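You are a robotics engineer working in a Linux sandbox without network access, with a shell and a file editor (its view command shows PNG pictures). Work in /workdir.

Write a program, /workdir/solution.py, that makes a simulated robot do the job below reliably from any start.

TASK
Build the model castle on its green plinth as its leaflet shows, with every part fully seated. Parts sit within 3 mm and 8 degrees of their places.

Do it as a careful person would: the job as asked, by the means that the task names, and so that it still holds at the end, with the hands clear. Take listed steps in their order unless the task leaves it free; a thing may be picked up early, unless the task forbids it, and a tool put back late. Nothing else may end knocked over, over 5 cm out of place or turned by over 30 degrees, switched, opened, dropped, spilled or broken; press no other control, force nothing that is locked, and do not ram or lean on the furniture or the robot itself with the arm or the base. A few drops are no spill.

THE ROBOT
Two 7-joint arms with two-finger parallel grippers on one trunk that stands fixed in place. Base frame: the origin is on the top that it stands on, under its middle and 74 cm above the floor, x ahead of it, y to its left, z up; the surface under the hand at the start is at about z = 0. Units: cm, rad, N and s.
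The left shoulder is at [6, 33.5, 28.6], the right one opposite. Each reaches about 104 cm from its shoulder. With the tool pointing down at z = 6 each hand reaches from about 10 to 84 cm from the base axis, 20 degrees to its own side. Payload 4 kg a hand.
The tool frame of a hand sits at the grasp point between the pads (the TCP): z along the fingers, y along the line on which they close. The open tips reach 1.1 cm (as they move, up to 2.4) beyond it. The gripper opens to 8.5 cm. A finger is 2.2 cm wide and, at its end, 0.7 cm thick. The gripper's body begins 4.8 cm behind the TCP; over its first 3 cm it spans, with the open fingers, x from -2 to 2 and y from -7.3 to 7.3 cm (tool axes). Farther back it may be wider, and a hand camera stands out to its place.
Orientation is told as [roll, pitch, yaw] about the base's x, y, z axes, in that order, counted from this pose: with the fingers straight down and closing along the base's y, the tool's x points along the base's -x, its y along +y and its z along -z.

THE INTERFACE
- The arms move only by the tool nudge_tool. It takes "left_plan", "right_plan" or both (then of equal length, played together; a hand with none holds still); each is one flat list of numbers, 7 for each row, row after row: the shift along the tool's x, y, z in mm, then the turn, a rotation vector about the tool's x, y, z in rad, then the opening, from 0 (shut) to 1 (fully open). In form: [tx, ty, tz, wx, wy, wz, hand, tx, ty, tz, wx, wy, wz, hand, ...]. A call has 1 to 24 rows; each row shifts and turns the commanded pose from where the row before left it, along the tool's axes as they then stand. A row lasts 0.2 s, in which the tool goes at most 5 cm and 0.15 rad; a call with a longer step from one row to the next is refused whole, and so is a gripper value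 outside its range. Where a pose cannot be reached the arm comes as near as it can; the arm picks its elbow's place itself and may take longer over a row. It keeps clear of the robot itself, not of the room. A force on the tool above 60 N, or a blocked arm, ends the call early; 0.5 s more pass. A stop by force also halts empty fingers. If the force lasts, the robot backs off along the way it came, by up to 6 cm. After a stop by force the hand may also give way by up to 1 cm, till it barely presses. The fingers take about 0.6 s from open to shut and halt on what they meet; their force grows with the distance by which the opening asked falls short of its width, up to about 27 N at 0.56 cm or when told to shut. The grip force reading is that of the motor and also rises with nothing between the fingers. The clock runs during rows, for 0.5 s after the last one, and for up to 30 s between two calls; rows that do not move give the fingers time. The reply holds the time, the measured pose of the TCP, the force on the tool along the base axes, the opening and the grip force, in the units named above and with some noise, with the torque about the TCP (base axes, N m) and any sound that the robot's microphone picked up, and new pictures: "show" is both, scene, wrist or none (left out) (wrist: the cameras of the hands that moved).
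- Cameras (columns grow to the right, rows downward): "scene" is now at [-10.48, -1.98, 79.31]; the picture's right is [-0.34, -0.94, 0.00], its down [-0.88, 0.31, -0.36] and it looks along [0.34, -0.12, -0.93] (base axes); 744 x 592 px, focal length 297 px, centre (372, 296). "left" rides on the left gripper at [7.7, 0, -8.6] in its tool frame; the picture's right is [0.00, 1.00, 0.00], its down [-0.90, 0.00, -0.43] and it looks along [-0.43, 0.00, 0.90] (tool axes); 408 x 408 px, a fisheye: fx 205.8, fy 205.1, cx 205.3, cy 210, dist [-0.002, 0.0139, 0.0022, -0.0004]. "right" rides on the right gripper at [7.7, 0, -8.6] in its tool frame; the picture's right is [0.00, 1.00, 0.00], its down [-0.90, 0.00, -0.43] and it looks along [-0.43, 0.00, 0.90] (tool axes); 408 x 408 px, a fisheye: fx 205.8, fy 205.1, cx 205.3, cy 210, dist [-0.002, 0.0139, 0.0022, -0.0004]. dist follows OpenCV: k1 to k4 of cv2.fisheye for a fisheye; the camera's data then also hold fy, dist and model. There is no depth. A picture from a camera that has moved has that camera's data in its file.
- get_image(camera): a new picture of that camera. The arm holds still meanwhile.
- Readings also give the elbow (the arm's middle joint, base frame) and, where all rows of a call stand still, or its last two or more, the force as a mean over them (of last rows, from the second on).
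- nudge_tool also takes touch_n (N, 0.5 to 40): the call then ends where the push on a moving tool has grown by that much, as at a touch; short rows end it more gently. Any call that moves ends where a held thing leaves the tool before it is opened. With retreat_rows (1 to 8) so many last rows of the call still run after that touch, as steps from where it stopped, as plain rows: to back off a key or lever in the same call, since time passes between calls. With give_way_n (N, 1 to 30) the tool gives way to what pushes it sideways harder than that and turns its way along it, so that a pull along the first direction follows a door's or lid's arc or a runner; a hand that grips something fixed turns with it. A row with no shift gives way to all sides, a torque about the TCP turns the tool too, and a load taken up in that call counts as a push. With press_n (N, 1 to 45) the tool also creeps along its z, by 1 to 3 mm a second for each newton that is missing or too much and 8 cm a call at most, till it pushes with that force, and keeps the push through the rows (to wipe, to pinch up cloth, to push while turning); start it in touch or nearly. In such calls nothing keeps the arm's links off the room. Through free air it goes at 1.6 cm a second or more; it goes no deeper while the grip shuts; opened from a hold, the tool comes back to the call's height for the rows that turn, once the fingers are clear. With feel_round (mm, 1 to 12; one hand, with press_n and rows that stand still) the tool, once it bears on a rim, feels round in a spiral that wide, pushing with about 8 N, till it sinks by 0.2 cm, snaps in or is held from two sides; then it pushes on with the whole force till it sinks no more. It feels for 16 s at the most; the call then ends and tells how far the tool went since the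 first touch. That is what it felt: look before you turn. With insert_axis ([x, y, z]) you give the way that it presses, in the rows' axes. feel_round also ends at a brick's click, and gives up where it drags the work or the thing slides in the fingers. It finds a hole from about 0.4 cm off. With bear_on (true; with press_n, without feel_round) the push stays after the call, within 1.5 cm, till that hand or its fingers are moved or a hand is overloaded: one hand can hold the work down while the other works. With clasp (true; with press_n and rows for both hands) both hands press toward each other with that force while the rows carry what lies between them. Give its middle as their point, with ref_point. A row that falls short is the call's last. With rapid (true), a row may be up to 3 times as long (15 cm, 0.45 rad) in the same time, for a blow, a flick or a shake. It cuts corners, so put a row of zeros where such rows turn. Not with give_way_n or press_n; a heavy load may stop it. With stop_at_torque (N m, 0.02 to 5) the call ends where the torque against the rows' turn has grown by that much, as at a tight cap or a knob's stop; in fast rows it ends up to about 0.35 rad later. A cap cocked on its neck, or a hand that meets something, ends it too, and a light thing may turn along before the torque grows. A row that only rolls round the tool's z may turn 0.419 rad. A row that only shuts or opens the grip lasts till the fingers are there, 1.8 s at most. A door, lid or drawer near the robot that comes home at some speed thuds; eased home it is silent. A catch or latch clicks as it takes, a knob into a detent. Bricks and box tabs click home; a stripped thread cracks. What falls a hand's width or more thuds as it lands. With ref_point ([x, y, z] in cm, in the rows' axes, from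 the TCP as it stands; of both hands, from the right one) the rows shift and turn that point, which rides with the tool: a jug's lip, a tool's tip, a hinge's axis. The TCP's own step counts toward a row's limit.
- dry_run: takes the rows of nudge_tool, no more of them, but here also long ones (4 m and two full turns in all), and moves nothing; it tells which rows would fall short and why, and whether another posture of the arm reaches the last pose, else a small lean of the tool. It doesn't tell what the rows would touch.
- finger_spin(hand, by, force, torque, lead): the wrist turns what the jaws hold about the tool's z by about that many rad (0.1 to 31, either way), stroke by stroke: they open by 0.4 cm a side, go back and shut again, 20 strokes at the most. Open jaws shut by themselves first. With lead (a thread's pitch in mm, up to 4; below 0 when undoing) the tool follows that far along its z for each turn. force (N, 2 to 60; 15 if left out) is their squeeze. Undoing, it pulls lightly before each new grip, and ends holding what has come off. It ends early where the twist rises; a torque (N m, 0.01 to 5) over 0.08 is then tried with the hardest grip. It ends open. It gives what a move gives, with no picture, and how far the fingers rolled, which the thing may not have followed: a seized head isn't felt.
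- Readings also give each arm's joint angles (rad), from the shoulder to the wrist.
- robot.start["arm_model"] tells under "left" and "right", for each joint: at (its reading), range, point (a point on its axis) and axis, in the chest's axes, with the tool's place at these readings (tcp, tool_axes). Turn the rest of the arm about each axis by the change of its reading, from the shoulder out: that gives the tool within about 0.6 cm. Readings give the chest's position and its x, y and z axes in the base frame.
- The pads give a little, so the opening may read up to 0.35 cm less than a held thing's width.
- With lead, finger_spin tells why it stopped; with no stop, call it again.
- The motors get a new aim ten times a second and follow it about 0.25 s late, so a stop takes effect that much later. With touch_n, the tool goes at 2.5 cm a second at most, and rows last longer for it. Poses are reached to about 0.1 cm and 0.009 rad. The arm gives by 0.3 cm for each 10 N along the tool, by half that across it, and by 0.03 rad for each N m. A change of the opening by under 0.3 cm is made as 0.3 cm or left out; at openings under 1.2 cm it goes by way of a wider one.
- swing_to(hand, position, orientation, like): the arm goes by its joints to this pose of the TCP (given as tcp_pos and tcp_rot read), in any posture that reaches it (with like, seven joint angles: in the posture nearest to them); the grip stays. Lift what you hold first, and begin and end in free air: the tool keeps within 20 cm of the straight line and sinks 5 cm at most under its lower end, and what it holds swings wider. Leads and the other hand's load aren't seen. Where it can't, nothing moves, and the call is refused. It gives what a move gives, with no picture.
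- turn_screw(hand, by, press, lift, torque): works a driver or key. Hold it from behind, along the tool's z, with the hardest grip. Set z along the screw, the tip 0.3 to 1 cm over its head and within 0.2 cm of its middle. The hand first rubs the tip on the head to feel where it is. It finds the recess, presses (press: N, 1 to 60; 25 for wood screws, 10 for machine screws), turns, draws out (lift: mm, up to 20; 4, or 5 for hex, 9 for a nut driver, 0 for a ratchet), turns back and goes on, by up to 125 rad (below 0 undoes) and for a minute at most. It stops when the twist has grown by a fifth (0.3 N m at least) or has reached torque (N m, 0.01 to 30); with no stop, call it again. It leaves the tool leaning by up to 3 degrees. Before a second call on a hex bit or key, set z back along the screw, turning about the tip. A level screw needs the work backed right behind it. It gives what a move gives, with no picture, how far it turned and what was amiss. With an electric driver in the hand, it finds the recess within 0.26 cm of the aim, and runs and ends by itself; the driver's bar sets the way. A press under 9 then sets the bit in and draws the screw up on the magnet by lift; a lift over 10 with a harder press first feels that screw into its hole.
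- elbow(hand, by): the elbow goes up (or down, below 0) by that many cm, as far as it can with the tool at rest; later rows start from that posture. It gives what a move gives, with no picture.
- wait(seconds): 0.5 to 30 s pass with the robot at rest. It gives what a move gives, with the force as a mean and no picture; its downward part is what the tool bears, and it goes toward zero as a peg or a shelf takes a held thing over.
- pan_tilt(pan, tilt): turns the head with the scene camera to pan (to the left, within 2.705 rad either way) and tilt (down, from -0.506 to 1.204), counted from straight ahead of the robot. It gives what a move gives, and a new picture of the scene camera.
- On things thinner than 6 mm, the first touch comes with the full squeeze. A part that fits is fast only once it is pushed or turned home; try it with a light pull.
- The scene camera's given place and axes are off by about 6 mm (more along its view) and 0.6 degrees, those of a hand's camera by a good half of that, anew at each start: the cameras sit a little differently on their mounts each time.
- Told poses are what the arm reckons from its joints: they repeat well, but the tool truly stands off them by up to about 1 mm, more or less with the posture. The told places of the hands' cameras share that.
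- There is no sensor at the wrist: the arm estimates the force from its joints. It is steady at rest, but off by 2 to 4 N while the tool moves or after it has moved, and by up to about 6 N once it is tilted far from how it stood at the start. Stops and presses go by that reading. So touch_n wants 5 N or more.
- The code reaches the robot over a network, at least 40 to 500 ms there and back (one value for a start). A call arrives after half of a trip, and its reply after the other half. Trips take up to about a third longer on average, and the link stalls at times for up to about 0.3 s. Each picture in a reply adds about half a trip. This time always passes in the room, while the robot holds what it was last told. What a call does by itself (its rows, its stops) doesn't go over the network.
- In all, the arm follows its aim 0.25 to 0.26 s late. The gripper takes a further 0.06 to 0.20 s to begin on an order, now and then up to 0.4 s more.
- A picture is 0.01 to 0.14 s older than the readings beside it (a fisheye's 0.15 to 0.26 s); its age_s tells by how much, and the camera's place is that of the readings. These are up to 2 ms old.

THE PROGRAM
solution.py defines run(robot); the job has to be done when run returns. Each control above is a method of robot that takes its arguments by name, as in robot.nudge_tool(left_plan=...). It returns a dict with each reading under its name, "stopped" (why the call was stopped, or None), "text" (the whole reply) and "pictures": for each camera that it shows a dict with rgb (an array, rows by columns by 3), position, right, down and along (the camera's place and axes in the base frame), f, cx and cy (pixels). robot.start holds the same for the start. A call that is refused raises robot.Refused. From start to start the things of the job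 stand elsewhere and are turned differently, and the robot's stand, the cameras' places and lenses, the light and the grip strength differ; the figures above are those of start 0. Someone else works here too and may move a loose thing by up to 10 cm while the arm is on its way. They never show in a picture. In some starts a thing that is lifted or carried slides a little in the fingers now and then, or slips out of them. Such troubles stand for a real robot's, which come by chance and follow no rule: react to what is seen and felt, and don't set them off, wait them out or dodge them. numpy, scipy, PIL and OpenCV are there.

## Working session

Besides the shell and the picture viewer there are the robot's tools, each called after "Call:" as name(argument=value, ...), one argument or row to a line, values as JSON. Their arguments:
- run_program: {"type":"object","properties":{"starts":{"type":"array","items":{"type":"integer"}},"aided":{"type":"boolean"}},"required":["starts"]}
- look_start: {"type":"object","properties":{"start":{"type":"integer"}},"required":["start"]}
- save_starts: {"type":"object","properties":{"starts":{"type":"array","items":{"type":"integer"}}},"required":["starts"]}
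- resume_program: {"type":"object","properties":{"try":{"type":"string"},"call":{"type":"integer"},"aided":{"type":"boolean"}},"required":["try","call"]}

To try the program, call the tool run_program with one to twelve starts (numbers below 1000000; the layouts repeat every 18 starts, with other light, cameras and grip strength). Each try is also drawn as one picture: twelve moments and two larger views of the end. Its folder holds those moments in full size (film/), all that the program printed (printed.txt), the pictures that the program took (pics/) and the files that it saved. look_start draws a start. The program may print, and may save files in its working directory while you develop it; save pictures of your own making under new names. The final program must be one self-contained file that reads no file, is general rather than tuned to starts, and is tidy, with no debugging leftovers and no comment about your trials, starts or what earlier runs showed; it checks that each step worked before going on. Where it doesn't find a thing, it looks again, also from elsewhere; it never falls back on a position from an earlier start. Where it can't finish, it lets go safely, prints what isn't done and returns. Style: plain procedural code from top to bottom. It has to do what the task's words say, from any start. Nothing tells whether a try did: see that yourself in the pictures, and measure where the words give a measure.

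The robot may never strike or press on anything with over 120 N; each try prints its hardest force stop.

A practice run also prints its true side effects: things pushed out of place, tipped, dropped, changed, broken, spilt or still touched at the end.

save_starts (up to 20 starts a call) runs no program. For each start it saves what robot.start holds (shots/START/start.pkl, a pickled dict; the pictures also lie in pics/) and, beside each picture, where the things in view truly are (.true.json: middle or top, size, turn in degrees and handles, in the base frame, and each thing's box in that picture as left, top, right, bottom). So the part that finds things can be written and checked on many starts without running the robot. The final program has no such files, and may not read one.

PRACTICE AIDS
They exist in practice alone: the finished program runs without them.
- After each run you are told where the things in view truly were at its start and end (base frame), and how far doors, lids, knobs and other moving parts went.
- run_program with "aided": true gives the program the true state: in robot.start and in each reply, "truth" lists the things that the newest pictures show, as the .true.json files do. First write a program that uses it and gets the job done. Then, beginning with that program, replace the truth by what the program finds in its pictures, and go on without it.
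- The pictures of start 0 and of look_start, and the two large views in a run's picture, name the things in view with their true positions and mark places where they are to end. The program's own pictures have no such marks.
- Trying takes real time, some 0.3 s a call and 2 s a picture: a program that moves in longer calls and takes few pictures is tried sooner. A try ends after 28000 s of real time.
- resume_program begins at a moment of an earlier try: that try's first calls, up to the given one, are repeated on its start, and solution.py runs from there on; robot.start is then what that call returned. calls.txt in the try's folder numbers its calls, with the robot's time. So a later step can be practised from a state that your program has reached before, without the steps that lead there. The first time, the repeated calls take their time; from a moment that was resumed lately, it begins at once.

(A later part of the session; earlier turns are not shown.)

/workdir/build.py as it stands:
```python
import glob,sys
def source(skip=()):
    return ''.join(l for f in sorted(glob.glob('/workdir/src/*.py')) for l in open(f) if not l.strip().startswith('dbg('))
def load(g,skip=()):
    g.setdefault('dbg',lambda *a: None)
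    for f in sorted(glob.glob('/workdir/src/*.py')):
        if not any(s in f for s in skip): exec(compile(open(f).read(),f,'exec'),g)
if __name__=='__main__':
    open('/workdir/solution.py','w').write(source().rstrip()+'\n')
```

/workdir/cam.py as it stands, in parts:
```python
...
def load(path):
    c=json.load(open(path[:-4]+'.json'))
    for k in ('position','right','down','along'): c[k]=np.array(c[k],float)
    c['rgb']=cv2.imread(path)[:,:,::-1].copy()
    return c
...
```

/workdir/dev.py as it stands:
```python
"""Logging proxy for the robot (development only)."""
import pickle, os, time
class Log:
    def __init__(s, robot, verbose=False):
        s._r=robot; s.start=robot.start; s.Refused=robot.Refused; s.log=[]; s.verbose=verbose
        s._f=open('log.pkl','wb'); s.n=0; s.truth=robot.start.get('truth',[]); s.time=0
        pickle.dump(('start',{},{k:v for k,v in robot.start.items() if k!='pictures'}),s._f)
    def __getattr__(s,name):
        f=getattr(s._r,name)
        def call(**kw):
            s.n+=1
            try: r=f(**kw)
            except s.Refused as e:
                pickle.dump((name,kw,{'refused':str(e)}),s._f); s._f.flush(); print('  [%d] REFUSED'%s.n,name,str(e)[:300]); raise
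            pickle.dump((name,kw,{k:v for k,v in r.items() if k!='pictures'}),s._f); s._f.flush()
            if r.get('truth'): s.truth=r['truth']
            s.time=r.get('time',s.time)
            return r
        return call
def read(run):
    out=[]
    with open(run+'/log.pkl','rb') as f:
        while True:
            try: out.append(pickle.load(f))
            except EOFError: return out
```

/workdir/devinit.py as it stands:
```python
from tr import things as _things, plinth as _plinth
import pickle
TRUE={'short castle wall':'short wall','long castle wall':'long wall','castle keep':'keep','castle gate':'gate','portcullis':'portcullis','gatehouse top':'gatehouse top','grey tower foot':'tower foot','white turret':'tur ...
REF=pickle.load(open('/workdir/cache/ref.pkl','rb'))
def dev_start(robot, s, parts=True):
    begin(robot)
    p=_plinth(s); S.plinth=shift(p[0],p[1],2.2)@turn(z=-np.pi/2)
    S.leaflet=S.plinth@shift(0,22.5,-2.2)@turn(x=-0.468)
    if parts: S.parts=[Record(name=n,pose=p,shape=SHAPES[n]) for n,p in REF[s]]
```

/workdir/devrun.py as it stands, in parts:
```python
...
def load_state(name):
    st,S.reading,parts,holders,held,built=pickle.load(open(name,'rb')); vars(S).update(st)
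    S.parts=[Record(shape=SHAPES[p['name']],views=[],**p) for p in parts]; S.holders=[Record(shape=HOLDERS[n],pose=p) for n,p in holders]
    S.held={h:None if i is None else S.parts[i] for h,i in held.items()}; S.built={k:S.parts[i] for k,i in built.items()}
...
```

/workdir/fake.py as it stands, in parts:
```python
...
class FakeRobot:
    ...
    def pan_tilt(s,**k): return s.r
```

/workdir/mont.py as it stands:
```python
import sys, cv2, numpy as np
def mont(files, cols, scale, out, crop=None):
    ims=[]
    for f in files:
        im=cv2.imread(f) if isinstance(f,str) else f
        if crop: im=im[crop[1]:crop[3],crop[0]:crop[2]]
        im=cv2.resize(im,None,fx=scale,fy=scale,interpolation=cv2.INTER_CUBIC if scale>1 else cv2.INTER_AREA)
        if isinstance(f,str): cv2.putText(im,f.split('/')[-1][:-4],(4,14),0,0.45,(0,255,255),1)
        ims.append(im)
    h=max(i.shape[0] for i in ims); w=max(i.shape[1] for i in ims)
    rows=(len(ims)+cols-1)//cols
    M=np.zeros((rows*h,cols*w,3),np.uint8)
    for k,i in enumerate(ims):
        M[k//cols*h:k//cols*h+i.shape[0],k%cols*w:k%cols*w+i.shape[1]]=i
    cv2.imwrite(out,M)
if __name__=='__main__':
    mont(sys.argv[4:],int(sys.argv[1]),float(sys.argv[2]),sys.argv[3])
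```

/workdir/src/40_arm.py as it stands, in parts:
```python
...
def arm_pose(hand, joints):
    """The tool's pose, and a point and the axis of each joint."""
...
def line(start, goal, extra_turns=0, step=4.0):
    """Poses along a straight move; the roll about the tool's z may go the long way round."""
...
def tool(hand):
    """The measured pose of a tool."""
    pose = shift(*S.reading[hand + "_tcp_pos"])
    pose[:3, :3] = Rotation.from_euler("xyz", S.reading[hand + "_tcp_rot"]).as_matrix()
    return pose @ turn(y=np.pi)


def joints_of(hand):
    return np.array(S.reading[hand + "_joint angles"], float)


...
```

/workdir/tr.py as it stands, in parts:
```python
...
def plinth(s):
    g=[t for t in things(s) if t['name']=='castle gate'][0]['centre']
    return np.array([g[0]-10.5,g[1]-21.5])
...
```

Call:
run_program(
  starts=[36,37,38,40,41,42],
  aided=true,
)

```text
start 36: the program ran to its end; ended at 6 s after 1 calls; force stops 1, the hardest at 65 N; side effects: none; picture: runs/016_start36/film.png
truly, at the start (base frame, cm): long castle wall middle [41.5, -30.0, 3.2], turned -90.0 degrees; short castle wall middle [20.4, -21.3, 3.2], turned 90.0 degrees; short castle wall middle [25.7, -27.8, 3.2], turned -34.0 degrees; castle gate middle [41.0, 13.0, 4.2], turned -90.0 degrees; portcullis middle [32.5, -28.5, 4.6], turned -90.0 degrees; gatehouse top middle [47.5, 31.3, 1.3], turned 172.0 degrees; grey tower foot middle [17.1, 30.2, 2.7], turned 0.0 degrees; white turret middle [35.4, 18.0, 3.1], turned -49.0 degrees; blue turret roof middle [33.1, 28.8, 3.0], turned 164.0 degrees; grey tower foot middle [45.3, -0.2, 3.1], turned 40.0 degrees; white turret middle [47.5, 20.2, 3.1], turned -174.0 degrees; blue turret roof middle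 [27.0, 18.6, 3.0], turned 171.0 degrees; castle keep middle [34.2, -35.6, 5.0], turned 18.0 degrees; keep battlement middle [27.7, -47.7, 2.0], turned -159.0 degrees; red flag middle [41.5, -43.5, 3.5], turned -90.0 degrees; castle leaflet middle [62.8, -11.0, 13.3], turned -90.0 degrees
truly, at the end (base frame, cm): long castle wall middle [41.5, -30.0, 3.2], turned -90.0 degrees; short castle wall middle [20.4, -21.3, 3.2], turned 90.0 degrees; short castle wall middle [25.7, -27.8, 3.2], turned -34.0 degrees; castle gate middle [41.0, 13.0, 4.2], turned -90.0 degrees; portcullis middle [32.5, -28.5, 4.6], turned -90.0 degrees; gatehouse top middle [47.5, 31.3, 1.3], turned 172.0 degrees; grey tower foot middle [17.1, 30.2, 2.7], turned 0.0 degrees; white turret middle [35.4, 18.0, 3.1], turned -49.0 degrees; blue turret roof middle [33.1, 28.8, 3.0], turned 164.0 degrees; grey tower foot middle [45.3, -0.2, 3.1], turned 40.0 degrees; white turret middle [47.5, 20.2, 3.1], turned -174.0 degrees; blue turret roof middle [27.0, 18.6, 3.0], turned 171.0 degrees; castle keep middle [34.2, -35.6, 5.0], turned 18.0 degrees; keep battlement middle [27.7, -47.7, 2.0], turned -159.0 degrees; red flag middle [41.5, -43.5, 3.5], turned -90.0 degrees; castle leaflet middle [62.8, -11.0, 13.3], turned -90.0 degrees
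and S.reading['stopped'] or 'no way'}")
devrun.Trouble: the left hand did not get there: stopped in row 24 (left hand): the force on the tool passed its limit at 65 N (the readings are from after the stop); the commanded pose is now the measured one

built 0 calls 1 real 5

start 37: the program ran to its end; ended at 6 s after 1 calls; force stops 1, the hardest at 67 N; side effects: none; picture: runs/016_start37/film.png
truly, at the start (base frame, cm): long castle wall middle [41.5, -25.0, 3.2], turned -90.0 degrees; short castle wall middle [19.9, -11.3, 3.2], turned -64.0 degrees; short castle wall middle [30.7, -30.3, 3.2], turned -52.0 degrees; castle gate middle [41.0, 18.0, 4.2], turned -90.0 degrees; portcullis middle [32.5, -23.5, 4.6], turned -90.0 degrees; gatehouse top middle [42.6, 33.4, 2.5], turned 17.0 degrees; grey tower foot middle [16.7, -2.6, 2.8], turned 152.0 degrees; white turret middle [15.5, 6.0, 2.6], turned -100.0 degrees; blue turret roof middle [35.4, 22.3, 3.0], turned 73.0 degrees; grey tower foot middle [45.2, 3.6, 3.1], turned 47.0 degrees; white turret middle [56.7, 26.5, 2.2], turned 121.0 degrees; blue turret roof middle [26.2, 35.6, 2.8], turned 149.0 degrees; castle keep middle [21.5, -30.1, 5.0], turned 12.0 degrees; keep battlement middle [32.1, -40.7, 2.3], turned 98.0 degrees; red flag middle [41.5, -38.5, 3.5], turned -90.0 degrees; castle plinth middle [30.5, -3.5, 2.0], turned -90.0 degrees
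truly, at the end (base frame, cm): long castle wall middle [41.5, -25.0, 3.2], turned -90.0 degrees; short castle wall middle [19.9, -11.3, 3.2], turned -64.0 degrees; short castle wall middle [30.7, -30.3, 3.2], turned -52.0 degrees; castle gate middle [41.0, 18.0, 4.2], turned -90.0 degrees; portcullis middle [32.5, -23.5, 4.6], turned -90.0 degrees; gatehouse top middle [42.6, 33.4, 2.5], turned 17.0 degrees; grey tower foot middle [16.7, -2.6, 2.8], turned 152.0 degrees; white turret middle [15.5, 6.0, 2.6], turned -100.0 degrees; blue turret roof middle [35.4, 22.3, 3.0], turned 73.0 degrees; grey tower foot middle [45.2, 3.6, 3.1], turned 47.0 degrees; white turret middle [56.7, 26.5, 2.2], turned 121.0 degrees; blue turret roof middle [26.2, 35.6, 2.8], turned 149.0 degrees; castle keep middle [21.5, -30.1, 5.0], turned 12.0 degrees; keep battlement middle [32.1, -40.7, 2.3], turned 98.0 degrees; red flag middle [41.5, -38.5, 3.5], turned -90.0 degrees; castle leaflet middle [61.7, -5.8, 13.3], turned -88.0 degrees
and S.reading['stopped'] or 'no way'}")
devrun.Trouble: the left hand did not get there: stopped in row 24 (left hand): the force on the tool passed its limit at 67 N (the readings are from after the stop); the commanded pose is now the measured one

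built 0 calls 1 real 7

start 38: the program ran to its end; ended at 2 s after 1 calls; force stops 0; side effects: none; picture: runs/016_start38/film.png
truly, at the start (base frame, cm): long castle wall middle [45.8, -7.1, 3.2], turned -83.0 degrees; short castle wall middle [16.3, -36.2, 2.8], turned 22.0 degrees; short castle wall middle [18.5, -10.5, 3.2], turned -12.0 degrees; castle gate middle [41.0, 23.0, 4.2], turned -90.0 degrees; portcullis middle [32.5, -18.5, 4.6], turned -90.0 degrees; gatehouse top middle [43.4, 41.2, 2.1], turned 135.0 degrees; grey tower foot middle [16.7, -3.3, 2.8], turned 52.0 degrees; white turret middle [18.7, 27.3, 3.1], turned -131.0 degrees; blue turret roof middle [22.1, 36.5, 3.0], turned 89.0 degrees; grey tower foot middle [46.2, 21.3, 3.1], turned 12.0 degrees; white turret middle [35.4, 27.2, 3.1], turned -56.0 degrees; blue turret roof middle [35.7, 40.8, 2.7], turned -87.0 degrees; castle keep middle [12.8, -19.2, 2.0], turned 51.0 degrees; keep battlement middle [29.5, -37.2, 2.1], turned 94.0 degrees; red flag middle [41.5, -33.6, 3.5], turned -90.0 degrees; castle leaflet middle [62.0, 1.4, 13.3], turned -93.0 degrees
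truly, at the end (base frame, cm): long castle wall middle [45.8, -7.1, 3.2], turned -83.0 degrees; short castle wall middle [16.3, -36.2, 2.8], turned 22.0 degrees; short castle wall middle [18.5, -10.5, 3.2], turned -12.0 degrees; castle gate middle [41.0, 23.0, 4.2], turned -90.0 degrees; portcullis middle [32.5, -18.5, 4.6], turned -90.0 degrees; gatehouse top middle [43.4, 41.2, 2.1], turned 135.0 degrees; grey tower foot middle [16.7, -3.3, 2.8], turned 52.0 degrees; white turret middle [18.7, 27.3, 3.1], turned -131.0 degrees; blue turret roof middle [22.1, 36.5, 3.0], turned 89.0 degrees; grey tower foot middle [46.2, 21.3, 3.1], turned 12.0 degrees; white turret middle [35.4, 27.2, 3.1], turned -56.0 degrees; blue turret roof middle [35.7, 40.8, 2.7], turned -87.0 degrees; castle keep middle [12.8, -19.2, 2.0], turned 51.0 degrees; keep battlement middle [29.5, -37.2, 2.1], turned 94.0 degrees; red flag middle [41.5, -33.6, 3.5], turned -90.0 degrees; castle leaflet middle [62.0, 1.4, 13.3], turned -93.0 degrees
ravel
    raise Trouble(f"the {hand} hand did not get there: {path and S.reading['stopped'] or 'no way'}")
devrun.Trouble: the left hand did not get there: stopped in row 5 (left hand): the arm was blocked; the commanded pose is now the measured one

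built 0 calls 1 real 4

start 40: the program ran to its end; ended at 18 s after 4 calls; force stops 1, the hardest at 67 N; side effects: none; picture: runs/016_start40/film.png
truly, at the start (base frame, cm): long castle wall middle [42.3, -8.3, 3.2], turned -153.0 degrees; short castle wall middle [15.9, 11.8, 2.8], turned 3.0 degrees; short castle wall middle [38.4, -18.0, 3.2], turned -149.0 degrees; castle gate middle [41.0, 33.0, 4.2], turned -90.0 degrees; portcullis middle [32.5, -8.5, 4.6], turned -90.0 degrees; gatehouse top middle [32.2, 37.0, 2.5], turned -42.0 degrees; grey tower foot middle [18.7, 27.3, 3.1], turned -51.0 degrees; white turret middle [21.3, 37.5, 3.1], turned -144.0 degrees; blue turret roof middle [24.4, 49.4, 3.0], turned 82.0 degrees; grey tower foot middle [43.2, 17.8, 3.1], turned 129.0 degrees; white turret middle [48.5, 40.7, 3.1], turned -55.0 degrees; blue turret roof middle [33.0, 49.3, 3.0], turned 67.0 degrees; castle keep middle [24.2, -25.5, 5.0], turned 165.0 degrees; keep battlement middle [47.6, -20.2, 2.3], turned -21.0 degrees; red flag middle [41.5, -23.6, 3.5], turned -90.0 degrees; castle plinth middle [30.5, 11.5, 2.0], turned -90.0 degrees
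truly, at the end (base frame, cm): long castle wall middle [42.3, -8.3, 3.2], turned -153.0 degrees; short castle wall middle [15.9, 11.8, 2.8], turned 3.0 degrees; short castle wall middle [38.4, -18.0, 3.2], turned -149.0 degrees; castle gate middle [41.0, 33.0, 4.2], turned -90.0 degrees; portcullis middle [32.5, -8.5, 4.6], turned -90.0 degrees; gatehouse top middle [32.2, 37.0, 2.5], turned -42.0 degrees; grey tower foot middle [18.7, 27.3, 3.1], turned -51.0 degrees; white turret middle [21.3, 37.5, 3.1], turned -144.0 degrees; blue turret roof middle [24.4, 49.4, 3.0], turned 82.0 degrees; grey tower foot middle [43.2, 17.8, 3.1], turned 129.0 degrees; white turret middle [48.5, 40.7, 3.1], turned -55.0 degrees; blue turret roof middle [33.0, 49.3, 3.0], turned 67.0 degrees; castle keep middle [24.2, -25.5, 5.0], turned 165.0 degrees; keep battlement middle [47.6, -20.2, 2.3], turned -21.0 degrees; red flag middle [41.5, -23.6, 3.5], turned -90.0 degrees; castle plinth middle [30.5, 11.5, 2.0], turned -90.0 degrees
and S.reading['stopped'] or 'no way'}")
devrun.Trouble: the left hand did not get there: stopped in row 11 (left hand): the force on the tool passed its limit at 67 N (the readings are from after the stop); the commanded pose is now the measured one

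built 0 calls 4 real 15

start 41: the program ran to its end; ended at 6 s after 1 calls; force stops 1, the hardest at 69 N; side effects: none; picture: runs/016_start41/film.png
truly, at the start (base frame, cm): long castle wall middle [47.9, -17.8, 3.2], turned 88.0 degrees; short castle wall middle [18.6, -11.9, 3.2], turned 152.0 degrees; short castle wall middle [17.3, -41.5, 2.3], turned -78.0 degrees; castle gate middle [41.0, 18.0, 4.2], turned -90.0 degrees; portcullis middle [32.5, -23.5, 4.6], turned -90.0 degrees; gatehouse top middle [36.1, 28.4, 2.5], turned 75.0 degrees; grey tower foot middle [15.4, 8.6, 2.6], turned 155.0 degrees; white turret middle [19.4, 21.1, 3.1], turned 150.0 degrees; blue turret roof middle [16.3, 30.9, 2.6], turned -136.0 degrees; grey tower foot middle [33.3, 12.6, 3.1], turned -41.0 degrees; white turret middle [48.4, 28.1, 3.1], turned -6.0 degrees; blue turret roof middle [34.9, 21.1, 3.0], turned -169.0 degrees; castle keep middle [21.4, -32.0, 5.0], turned 61.0 degrees; keep battlement middle [36.8, -42.7, 2.0], turned 71.0 degrees; red flag middle [41.5, -38.5, 3.5], turned -90.0 degrees; castle leaflet middle [63.2, -10.1, 13.3], turned -93.0 degrees
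truly, at the end (base frame, cm): long castle wall middle [47.9, -17.8, 3.2], turned 88.0 degrees; short castle wall middle [18.6, -11.9, 3.2], turned 152.0 degrees; short castle wall middle [17.3, -41.5, 2.3], turned -78.0 degrees; castle gate middle [41.0, 18.0, 4.2], turned -90.0 degrees; portcullis middle [32.5, -23.5, 4.6], turned -90.0 degrees; gatehouse top middle [36.1, 28.4, 2.5], turned 75.0 degrees; grey tower foot middle [15.4, 8.6, 2.6], turned 155.0 degrees; white turret middle [19.4, 21.1, 3.1], turned 150.0 degrees; blue turret roof middle [16.3, 30.9, 2.6], turned -136.0 degrees; grey tower foot middle [33.3, 12.6, 3.1], turned -41.0 degrees; white turret middle [48.4, 28.1, 3.1], turned -6.0 degrees; blue turret roof middle [34.9, 21.1, 3.0], turned -169.0 degrees; castle keep middle [21.4, -32.0, 5.0], turned 61.0 degrees; keep battlement middle [36.8, -42.7, 2.0], turned 71.0 degrees; red flag middle [41.5, -38.5, 3.5], turned -90.0 degrees; castle leaflet middle [63.2, -10.1, 13.3], turned -93.0 degrees
and S.reading['stopped'] or 'no way'}")
devrun.Trouble: the left hand did not get there: stopped in row 24 (left hand): the force on the tool passed its limit at 69 N (the readings are from after the stop); the commanded pose is now the measured one

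built 0 calls 1 real 5

start 42: the program ran to its end; ended at 2 s after 1 calls; force stops 0; side effects: none; picture: runs/016_start42/film.png
truly, at the start (base frame, cm): long castle wall middle [40.7, -12.9, 3.2], turned 65.0 degrees; short castle wall middle [26.9, -39.5, 1.1], turned 109.0 degrees; short castle wall middle [17.5, -38.5, 2.8], turned 109.0 degrees; castle gate middle [36.0, 23.0, 4.2], turned -90.0 degrees; portcullis middle [27.5, -18.5, 4.6], turned -90.0 degrees; gatehouse top middle [41.4, 42.6, 1.3], turned 175.0 degrees; grey tower foot middle [27.0, 37.0, 3.1], turned -96.0 degrees; white turret middle [3.5, 8.6, 2.2], turned -149.0 degrees; blue turret roof middle [22.2, 28.9, 3.0], turned 82.0 degrees; grey tower foot middle [28.7, 18.0, 3.1], turned 131.0 degrees; white turret middle [46.2, 32.6, 2.6], turned 126.0 degrees; blue turret roof middle [30.1, 29.2, 3.0], turned 95.0 degrees; castle keep middle [30.8, -27.2, 5.0], turned 105.0 degrees; keep battlement middle [20.8, -15.8, 2.3], turned -109.0 degrees; red flag middle [36.5, -33.6, 3.5], turned -90.0 degrees; castle leaflet middle [56.2, 5.9, 13.3], turned -90.0 degrees
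truly, at the end (base frame, cm): long castle wall middle [40.7, -12.9, 3.2], turned 65.0 degrees; short castle wall middle [26.9, -39.5, 1.1], turned 109.0 degrees; short castle wall middle [17.5, -38.5, 2.8], turned 109.0 degrees; castle gate middle [36.0, 23.0, 4.2], turned -90.0 degrees; portcullis middle [27.5, -18.5, 4.6], turned -90.0 degrees; gatehouse top middle [41.4, 42.6, 1.3], turned 175.0 degrees; grey tower foot middle [27.0, 37.0, 3.1], turned -96.0 degrees; white turret middle [3.5, 8.6, 2.2], turned -149.0 degrees; blue turret roof middle [22.2, 28.9, 3.0], turned 82.0 degrees; grey tower foot middle [28.7, 18.0, 3.1], turned 131.0 degrees; white turret middle [46.2, 32.6, 2.6], turned 126.0 degrees; blue turret roof middle [30.1, 29.2, 3.0], turned 95.0 degrees; castle keep middle [30.8, -27.2, 5.0], turned 105.0 degrees; keep battlement middle [20.8, -15.8, 2.3], turned -109.0 degrees; red flag middle [36.5, -33.6, 3.5], turned -90.0 degrees; castle leaflet middle [56.2, 5.9, 13.3], turned -90.0 degrees
hand} hand did not get there: {path and S.reading['stopped'] or 'no way'}")
devrun.Trouble: the left hand did not get there: stopped in row 5 (left hand): the arm was blocked (forearm on something outside); the commanded pose is now the measured one

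built 0 calls 1 real 4
```

```bash
cd /workdir && cat > t2.py <<'E'
from devrun import *
import dev,glob
np.set_printoptions(precision=1,suppress=True,linewidth=200)
for d in sorted(glob.glob('runs/016*')):
    load_state(d+'/crash.pkl'); r=S.reading
    print(d[-2:],'plinth',S.plinth[:2,3],'tcp',tool('left')[:3,3],'z',tool('left')[:3,2],'wrist',arm_pose('left',joints_of('left'))[1][5],'elbow',r['left_elbow'],'F',r['left_force'])
E
python3 t2.py; ls runs/016_start36/film; python3 mont.py 3 0.8 v/a.png $(ls runs/016_start36/film/* | tail -1) $(ls runs/016_start38/film/* | tail -1) shots/0/pics/000_scene.png
```

```text
36 plinth [30.6 -8.5] tcp [50.9 29.2 52.9] z [ 0.4  0.1 -0.9] wrist [39.3 25.7 81.4] elbow [10.7, 32.6, 70.38] F [1.4, -0.8, 0.1]
37 plinth [30.4 -3.5] tcp [49.1 28.7 53.1] z [ 0.4  0.1 -0.9] wrist [38.  25.  81.8] elbow [9.68, 32.69, 70.51] F [-1.4, -0.5, -0.5]
38 plinth [30.5  1.5] tcp [50.5 21.9 33.1] z [ 0.1  0.  -1. ] wrist [48.6 21.9 64.1] elbow [21.92, 38.31, 67.21] F [0.6, 0.6, -0.1]
40 plinth [30.5 11.5] tcp [47.3 30.6 53.3] z [ 0.2  0.1 -1. ] wrist [39.6 27.8 83.2] elbow [11.3, 31.9, 70.29] F [-2.3, -0.9, -3.0]
41 plinth [30.5 -3.5] tcp [49.3 29.8 53.1] z [ 0.4  0.1 -0.9] wrist [38.4 26.1 81.9] elbow [9.99, 33.7, 70.52] F [-0.1, -0.8, -0.8]
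42 plinth [25.5  1.5] tcp [46.2 29.1 32.2] z [ 0. -0. -1.] wrist [44.9 29.3 63.1] elbow [17.51, 43.9, 67.61] F [3.7, 0.6, -0.1]
00_0s.png
01_0s.png
02_0s.png
03_6s.png
04_6s.png
05_6s.png
06_6s.png
07_6s.png
08_6s.png
09_6s.png
10_6s.png
11_6s.png
```

View /workdir/v/a.png

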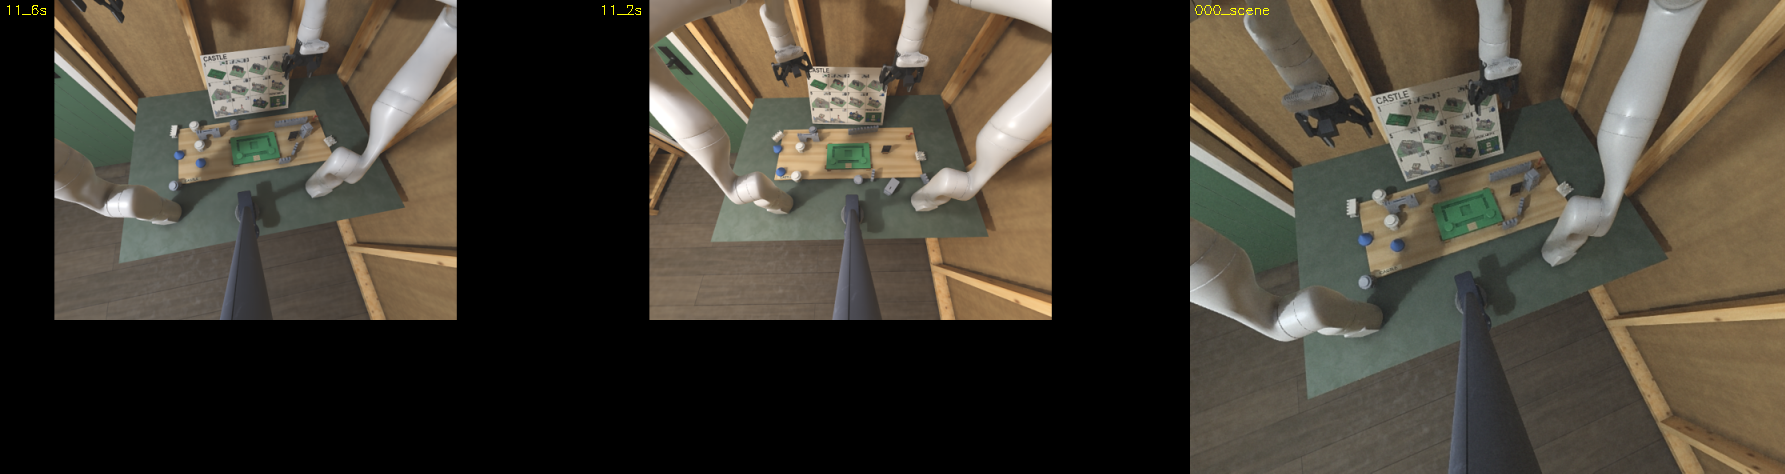

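```bash
cd /workdir && cp solution.py devsol.py && cat > solution.py <<'E'
def run(robot):
    for pan,tilt in ((0,0),(0.9,0),(-0.9,0),(0,-0.5),(2.2,0),(-2.2,0)):
        robot.pan_tilt(pan=pan,tilt=tilt)
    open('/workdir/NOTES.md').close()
    raise SystemExit
E
python3 - <<'E'
import dev
for s in (38,42):
    L=dev.read('/workdir/runs/016_start%d'%s)
    print(L[0][2]['left_tcp_pos'],L[0][2]['left_elbow'],L[0][2]['right_tcp_pos'],[ (k,v) for k,v in L[1][2].items() if 'hardest' in k or 'stopped' in k or 'sound' in k])
E
```

```text
[50.47, 20.22, 29.44] [25.99, 39.31, 65.08] [42.32, -18.15, 34.99] [('stopped', 'stopped in row 5 (left hand): the arm was blocked; the commanded pose is now the measured one'), ('stopped in row 5 (left hand)', 'the arm was blocked; the commanded pose is now the measured one')]
[46.08, 28.8, 29.05] [20.69, 46.52, 65.61] [45.22, -8.51, 30.51] [('stopped', 'stopped in row 5 (left hand): the arm was blocked (forearm on something outside); the commanded pose is now the measured one'), ('hardest press of base, trunk or arm so far', '43 N'), ('stopped in row 5 (left hand)', 'the arm was blocked (forearm on something outside); the commanded pose is now the measured one')]
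```

Call:
run_program(
  starts=[36,38],
  aided=true,
)

```text
start 36: the program ran to its end; ended at 17 s after 6 calls; force stops 0; side effects: none; picture: runs/017_start36/film.png
truly, at the start (base frame, cm): long castle wall middle [41.5, -30.0, 3.2], turned -90.0 degrees; short castle wall middle [20.4, -21.3, 3.2], turned 90.0 degrees; short castle wall middle [25.7, -27.8, 3.2], turned -34.0 degrees; castle gate middle [41.0, 13.0, 4.2], turned -90.0 degrees; portcullis middle [32.5, -28.5, 4.6], turned -90.0 degrees; gatehouse top middle [47.5, 31.3, 1.3], turned 172.0 degrees; grey tower foot middle [17.1, 30.2, 2.7], turned 0.0 degrees; white turret middle [35.4, 18.0, 3.1], turned -49.0 degrees; blue turret roof middle [33.1, 28.8, 3.0], turned 164.0 degrees; grey tower foot middle [45.3, -0.2, 3.1], turned 40.0 degrees; white turret middle [47.5, 20.2, 3.1], turned -174.0 degrees; blue turret roof middle [27.0, 18.6, 3.0], turned 171.0 degrees; castle keep middle [34.2, -35.6, 5.0], turned 18.0 degrees; keep battlement middle [27.7, -47.7, 2.0], turned -159.0 degrees; red flag middle [41.5, -43.5, 3.5], turned -90.0 degrees; castle leaflet middle [62.8, -11.0, 13.3], turned -90.0 degrees
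truly, at the end (base frame, cm): long castle wall middle [41.5, -30.0, 3.2], turned -90.0 degrees; short castle wall middle [20.4, -21.3, 3.2], turned 90.0 degrees; short castle wall middle [25.7, -27.8, 3.2], turned -34.0 degrees; castle gate middle [41.0, 13.0, 4.2], turned -90.0 degrees; portcullis middle [32.5, -28.5, 4.6], turned -90.0 degrees; gatehouse top middle [47.5, 31.3, 1.3], turned 172.0 degrees; grey tower foot middle [17.1, 30.2, 2.7], turned 0.0 degrees; white turret middle [35.4, 18.0, 3.1], turned -49.0 degrees; blue turret roof middle [33.1, 28.8, 3.0], turned 164.0 degrees; grey tower foot middle [45.3, -0.2, 3.1], turned 40.0 degrees; white turret middle [47.5, 20.2, 3.1], turned -174.0 degrees; blue turret roof middle [27.0, 18.6, 3.0], turned 171.0 degrees; castle keep middle [34.2, -35.6, 5.0], turned 18.0 degrees; keep battlement middle [27.7, -47.7, 2.0], turned -159.0 degrees; red flag middle [41.5, -43.5, 3.5], turned -90.0 degrees; castle leaflet middle [62.8, -11.0, 13.3], turned -90.0 degrees

start 38: the program ran to its end; ended at 15 s after 6 calls; force stops 0; side effects: none; picture: runs/017_start38/film.png
truly, at the start (base frame, cm): long castle wall middle [45.8, -7.1, 3.2], turned -83.0 degrees; short castle wall middle [16.3, -36.2, 2.8], turned 22.0 degrees; short castle wall middle [18.5, -10.5, 3.2], turned -12.0 degrees; castle gate middle [41.0, 23.0, 4.2], turned -90.0 degrees; portcullis middle [32.5, -18.5, 4.6], turned -90.0 degrees; gatehouse top middle [43.4, 41.2, 2.1], turned 135.0 degrees; grey tower foot middle [16.7, -3.3, 2.8], turned 52.0 degrees; white turret middle [18.7, 27.3, 3.1], turned -131.0 degrees; blue turret roof middle [22.1, 36.5, 3.0], turned 89.0 degrees; grey tower foot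 middle [46.2, 21.3, 3.1], turned 12.0 degrees; white turret middle [35.4, 27.2, 3.1], turned -56.0 degrees; blue turret roof middle [35.7, 40.8, 2.7], turned -87.0 degrees; castle keep middle [12.8, -19.2, 2.0], turned 51.0 degrees; keep battlement middle [29.5, -37.2, 2.1], turned 94.0 degrees; red flag middle [41.5, -33.6, 3.5], turned -90.0 degrees; castle leaflet middle [62.0, 1.4, 13.3], turned -93.0 degrees
truly, at the end (base frame, cm): long castle wall middle [45.8, -7.1, 3.2], turned -83.0 degrees; short castle wall middle [16.3, -36.2, 2.8], turned 22.0 degrees; short castle wall middle [18.5, -10.5, 3.2], turned -12.0 degrees; castle gate middle [41.0, 23.0, 4.2], turned -90.0 degrees; portcullis middle [32.5, -18.5, 4.6], turned -90.0 degrees; gatehouse top middle [43.4, 41.2, 2.1], turned 135.0 degrees; grey tower foot middle [16.7, -3.3, 2.8], turned 52.0 degrees; white turret middle [18.7, 27.3, 3.1], turned -131.0 degrees; blue turret roof middle [22.1, 36.5, 3.0], turned 89.0 degrees; grey tower foot middle [46.2, 21.3, 3.1], turned 12.0 degrees; white turret middle [35.4, 27.2, 3.1], turned -56.0 degrees; blue turret roof middle [35.7, 40.8, 2.7], turned -87.0 degrees; castle keep middle [12.8, -19.2, 2.0], turned 51.0 degrees; keep battlement middle [29.5, -37.2, 2.1], turned 94.0 degrees; red flag middle [41.5, -33.6, 3.5], turned -90.0 degrees; castle leaflet middle [62.0, 1.4, 13.3], turned -93.0 degrees
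```

```bash
cd /workdir && cp devsol.py solution.py; ls runs/017_start38/pics | head -20 | tr '\n' ' '; python3 mont.py 3 0.8 v/a.png $(ls runs/017_start38/pics/00[1-6]*scene.png)
```

```text
000_left.json 000_left.png 000_right.json 000_right.png 000_scene.json 000_scene.png 001_scene.json 001_scene.png 002_scene.json 002_scene.png 003_scene.json 003_scene.png 004_scene.json 004_scene.png 005_scene.json 005_scene.png 006_scene.json 006_scene.png 
```

View /workdir/v/a.png

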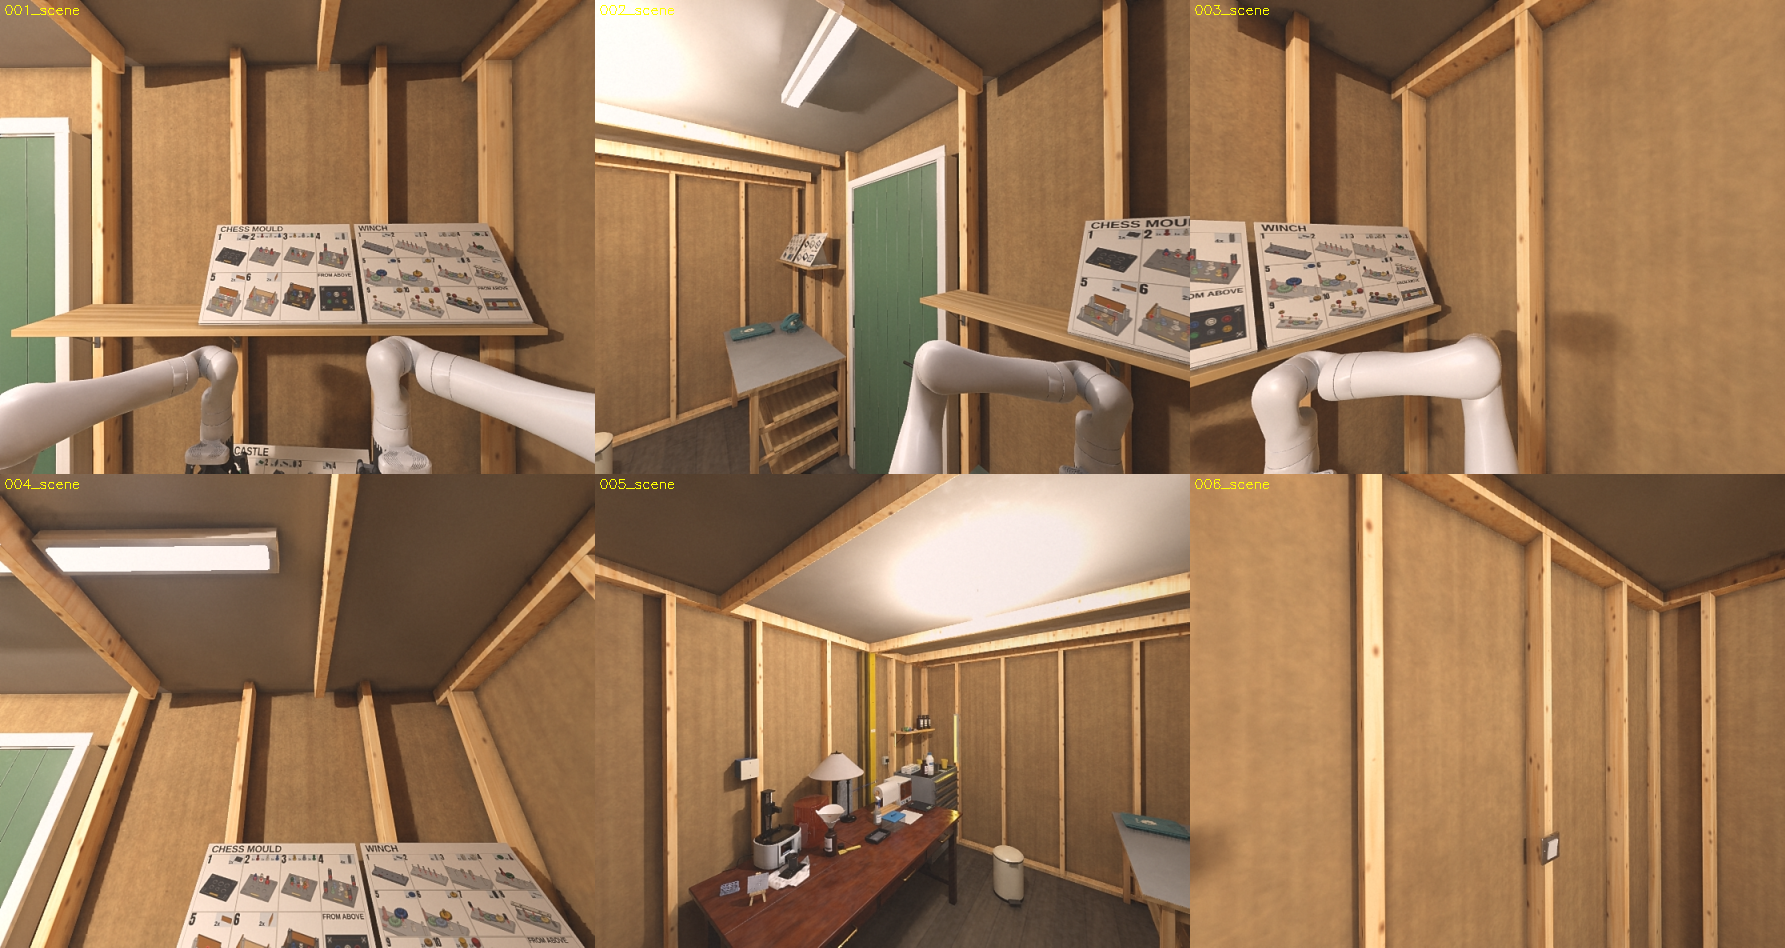

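```bash
cd /workdir && cat > t2.py <<'E'
from devrun import *
from cam import load
import glob
np.set_printoptions(precision=2,suppress=True,linewidth=200)
ims=[]
for s in (36,38):
    p=load('runs/017_start%d/pics/001_scene.png'%s); print(np.array(p['position']),np.array(p['along']),np.array(p['right']),p['f'],p['cx'],p['cy'])
    im=np.ascontiguousarray(np.asarray(p['rgb'])[360:460,:,::-1]); im=cv2.resize(im,None,fx=2.5,fy=4,interpolation=cv2.INTER_CUBIC)
    for v in range(360,460,10): cv2.putText(im,str(v),(900,(v-360)*4+5),0,.4,(255,255,0),1); cv2.line(im,(880,(v-360)*4+2),(895,(v-360)*4+2),(255,255,0))
    for u in range(0,744,50): cv2.putText(im,str(u),(int(u*2.5),395),0,.4,(255,255,0),1); cv2.line(im,(int(u*2.5)+1,370),(int(u*2.5)+1,385),(255,255,0))
    ims.append(im)
cv2.imwrite('v/a.png',np.vstack(ims))
E
python3 t2.py
```

```text
[-6.41  0.   89.98] [1. 0. 0.] [ 0. -1.  0.] 320.0 372.0 296.0
[-6.42  0.   90.  ] [1. 0. 0.] [ 0. -1.  0.] 305.9 372.0 296.0
```

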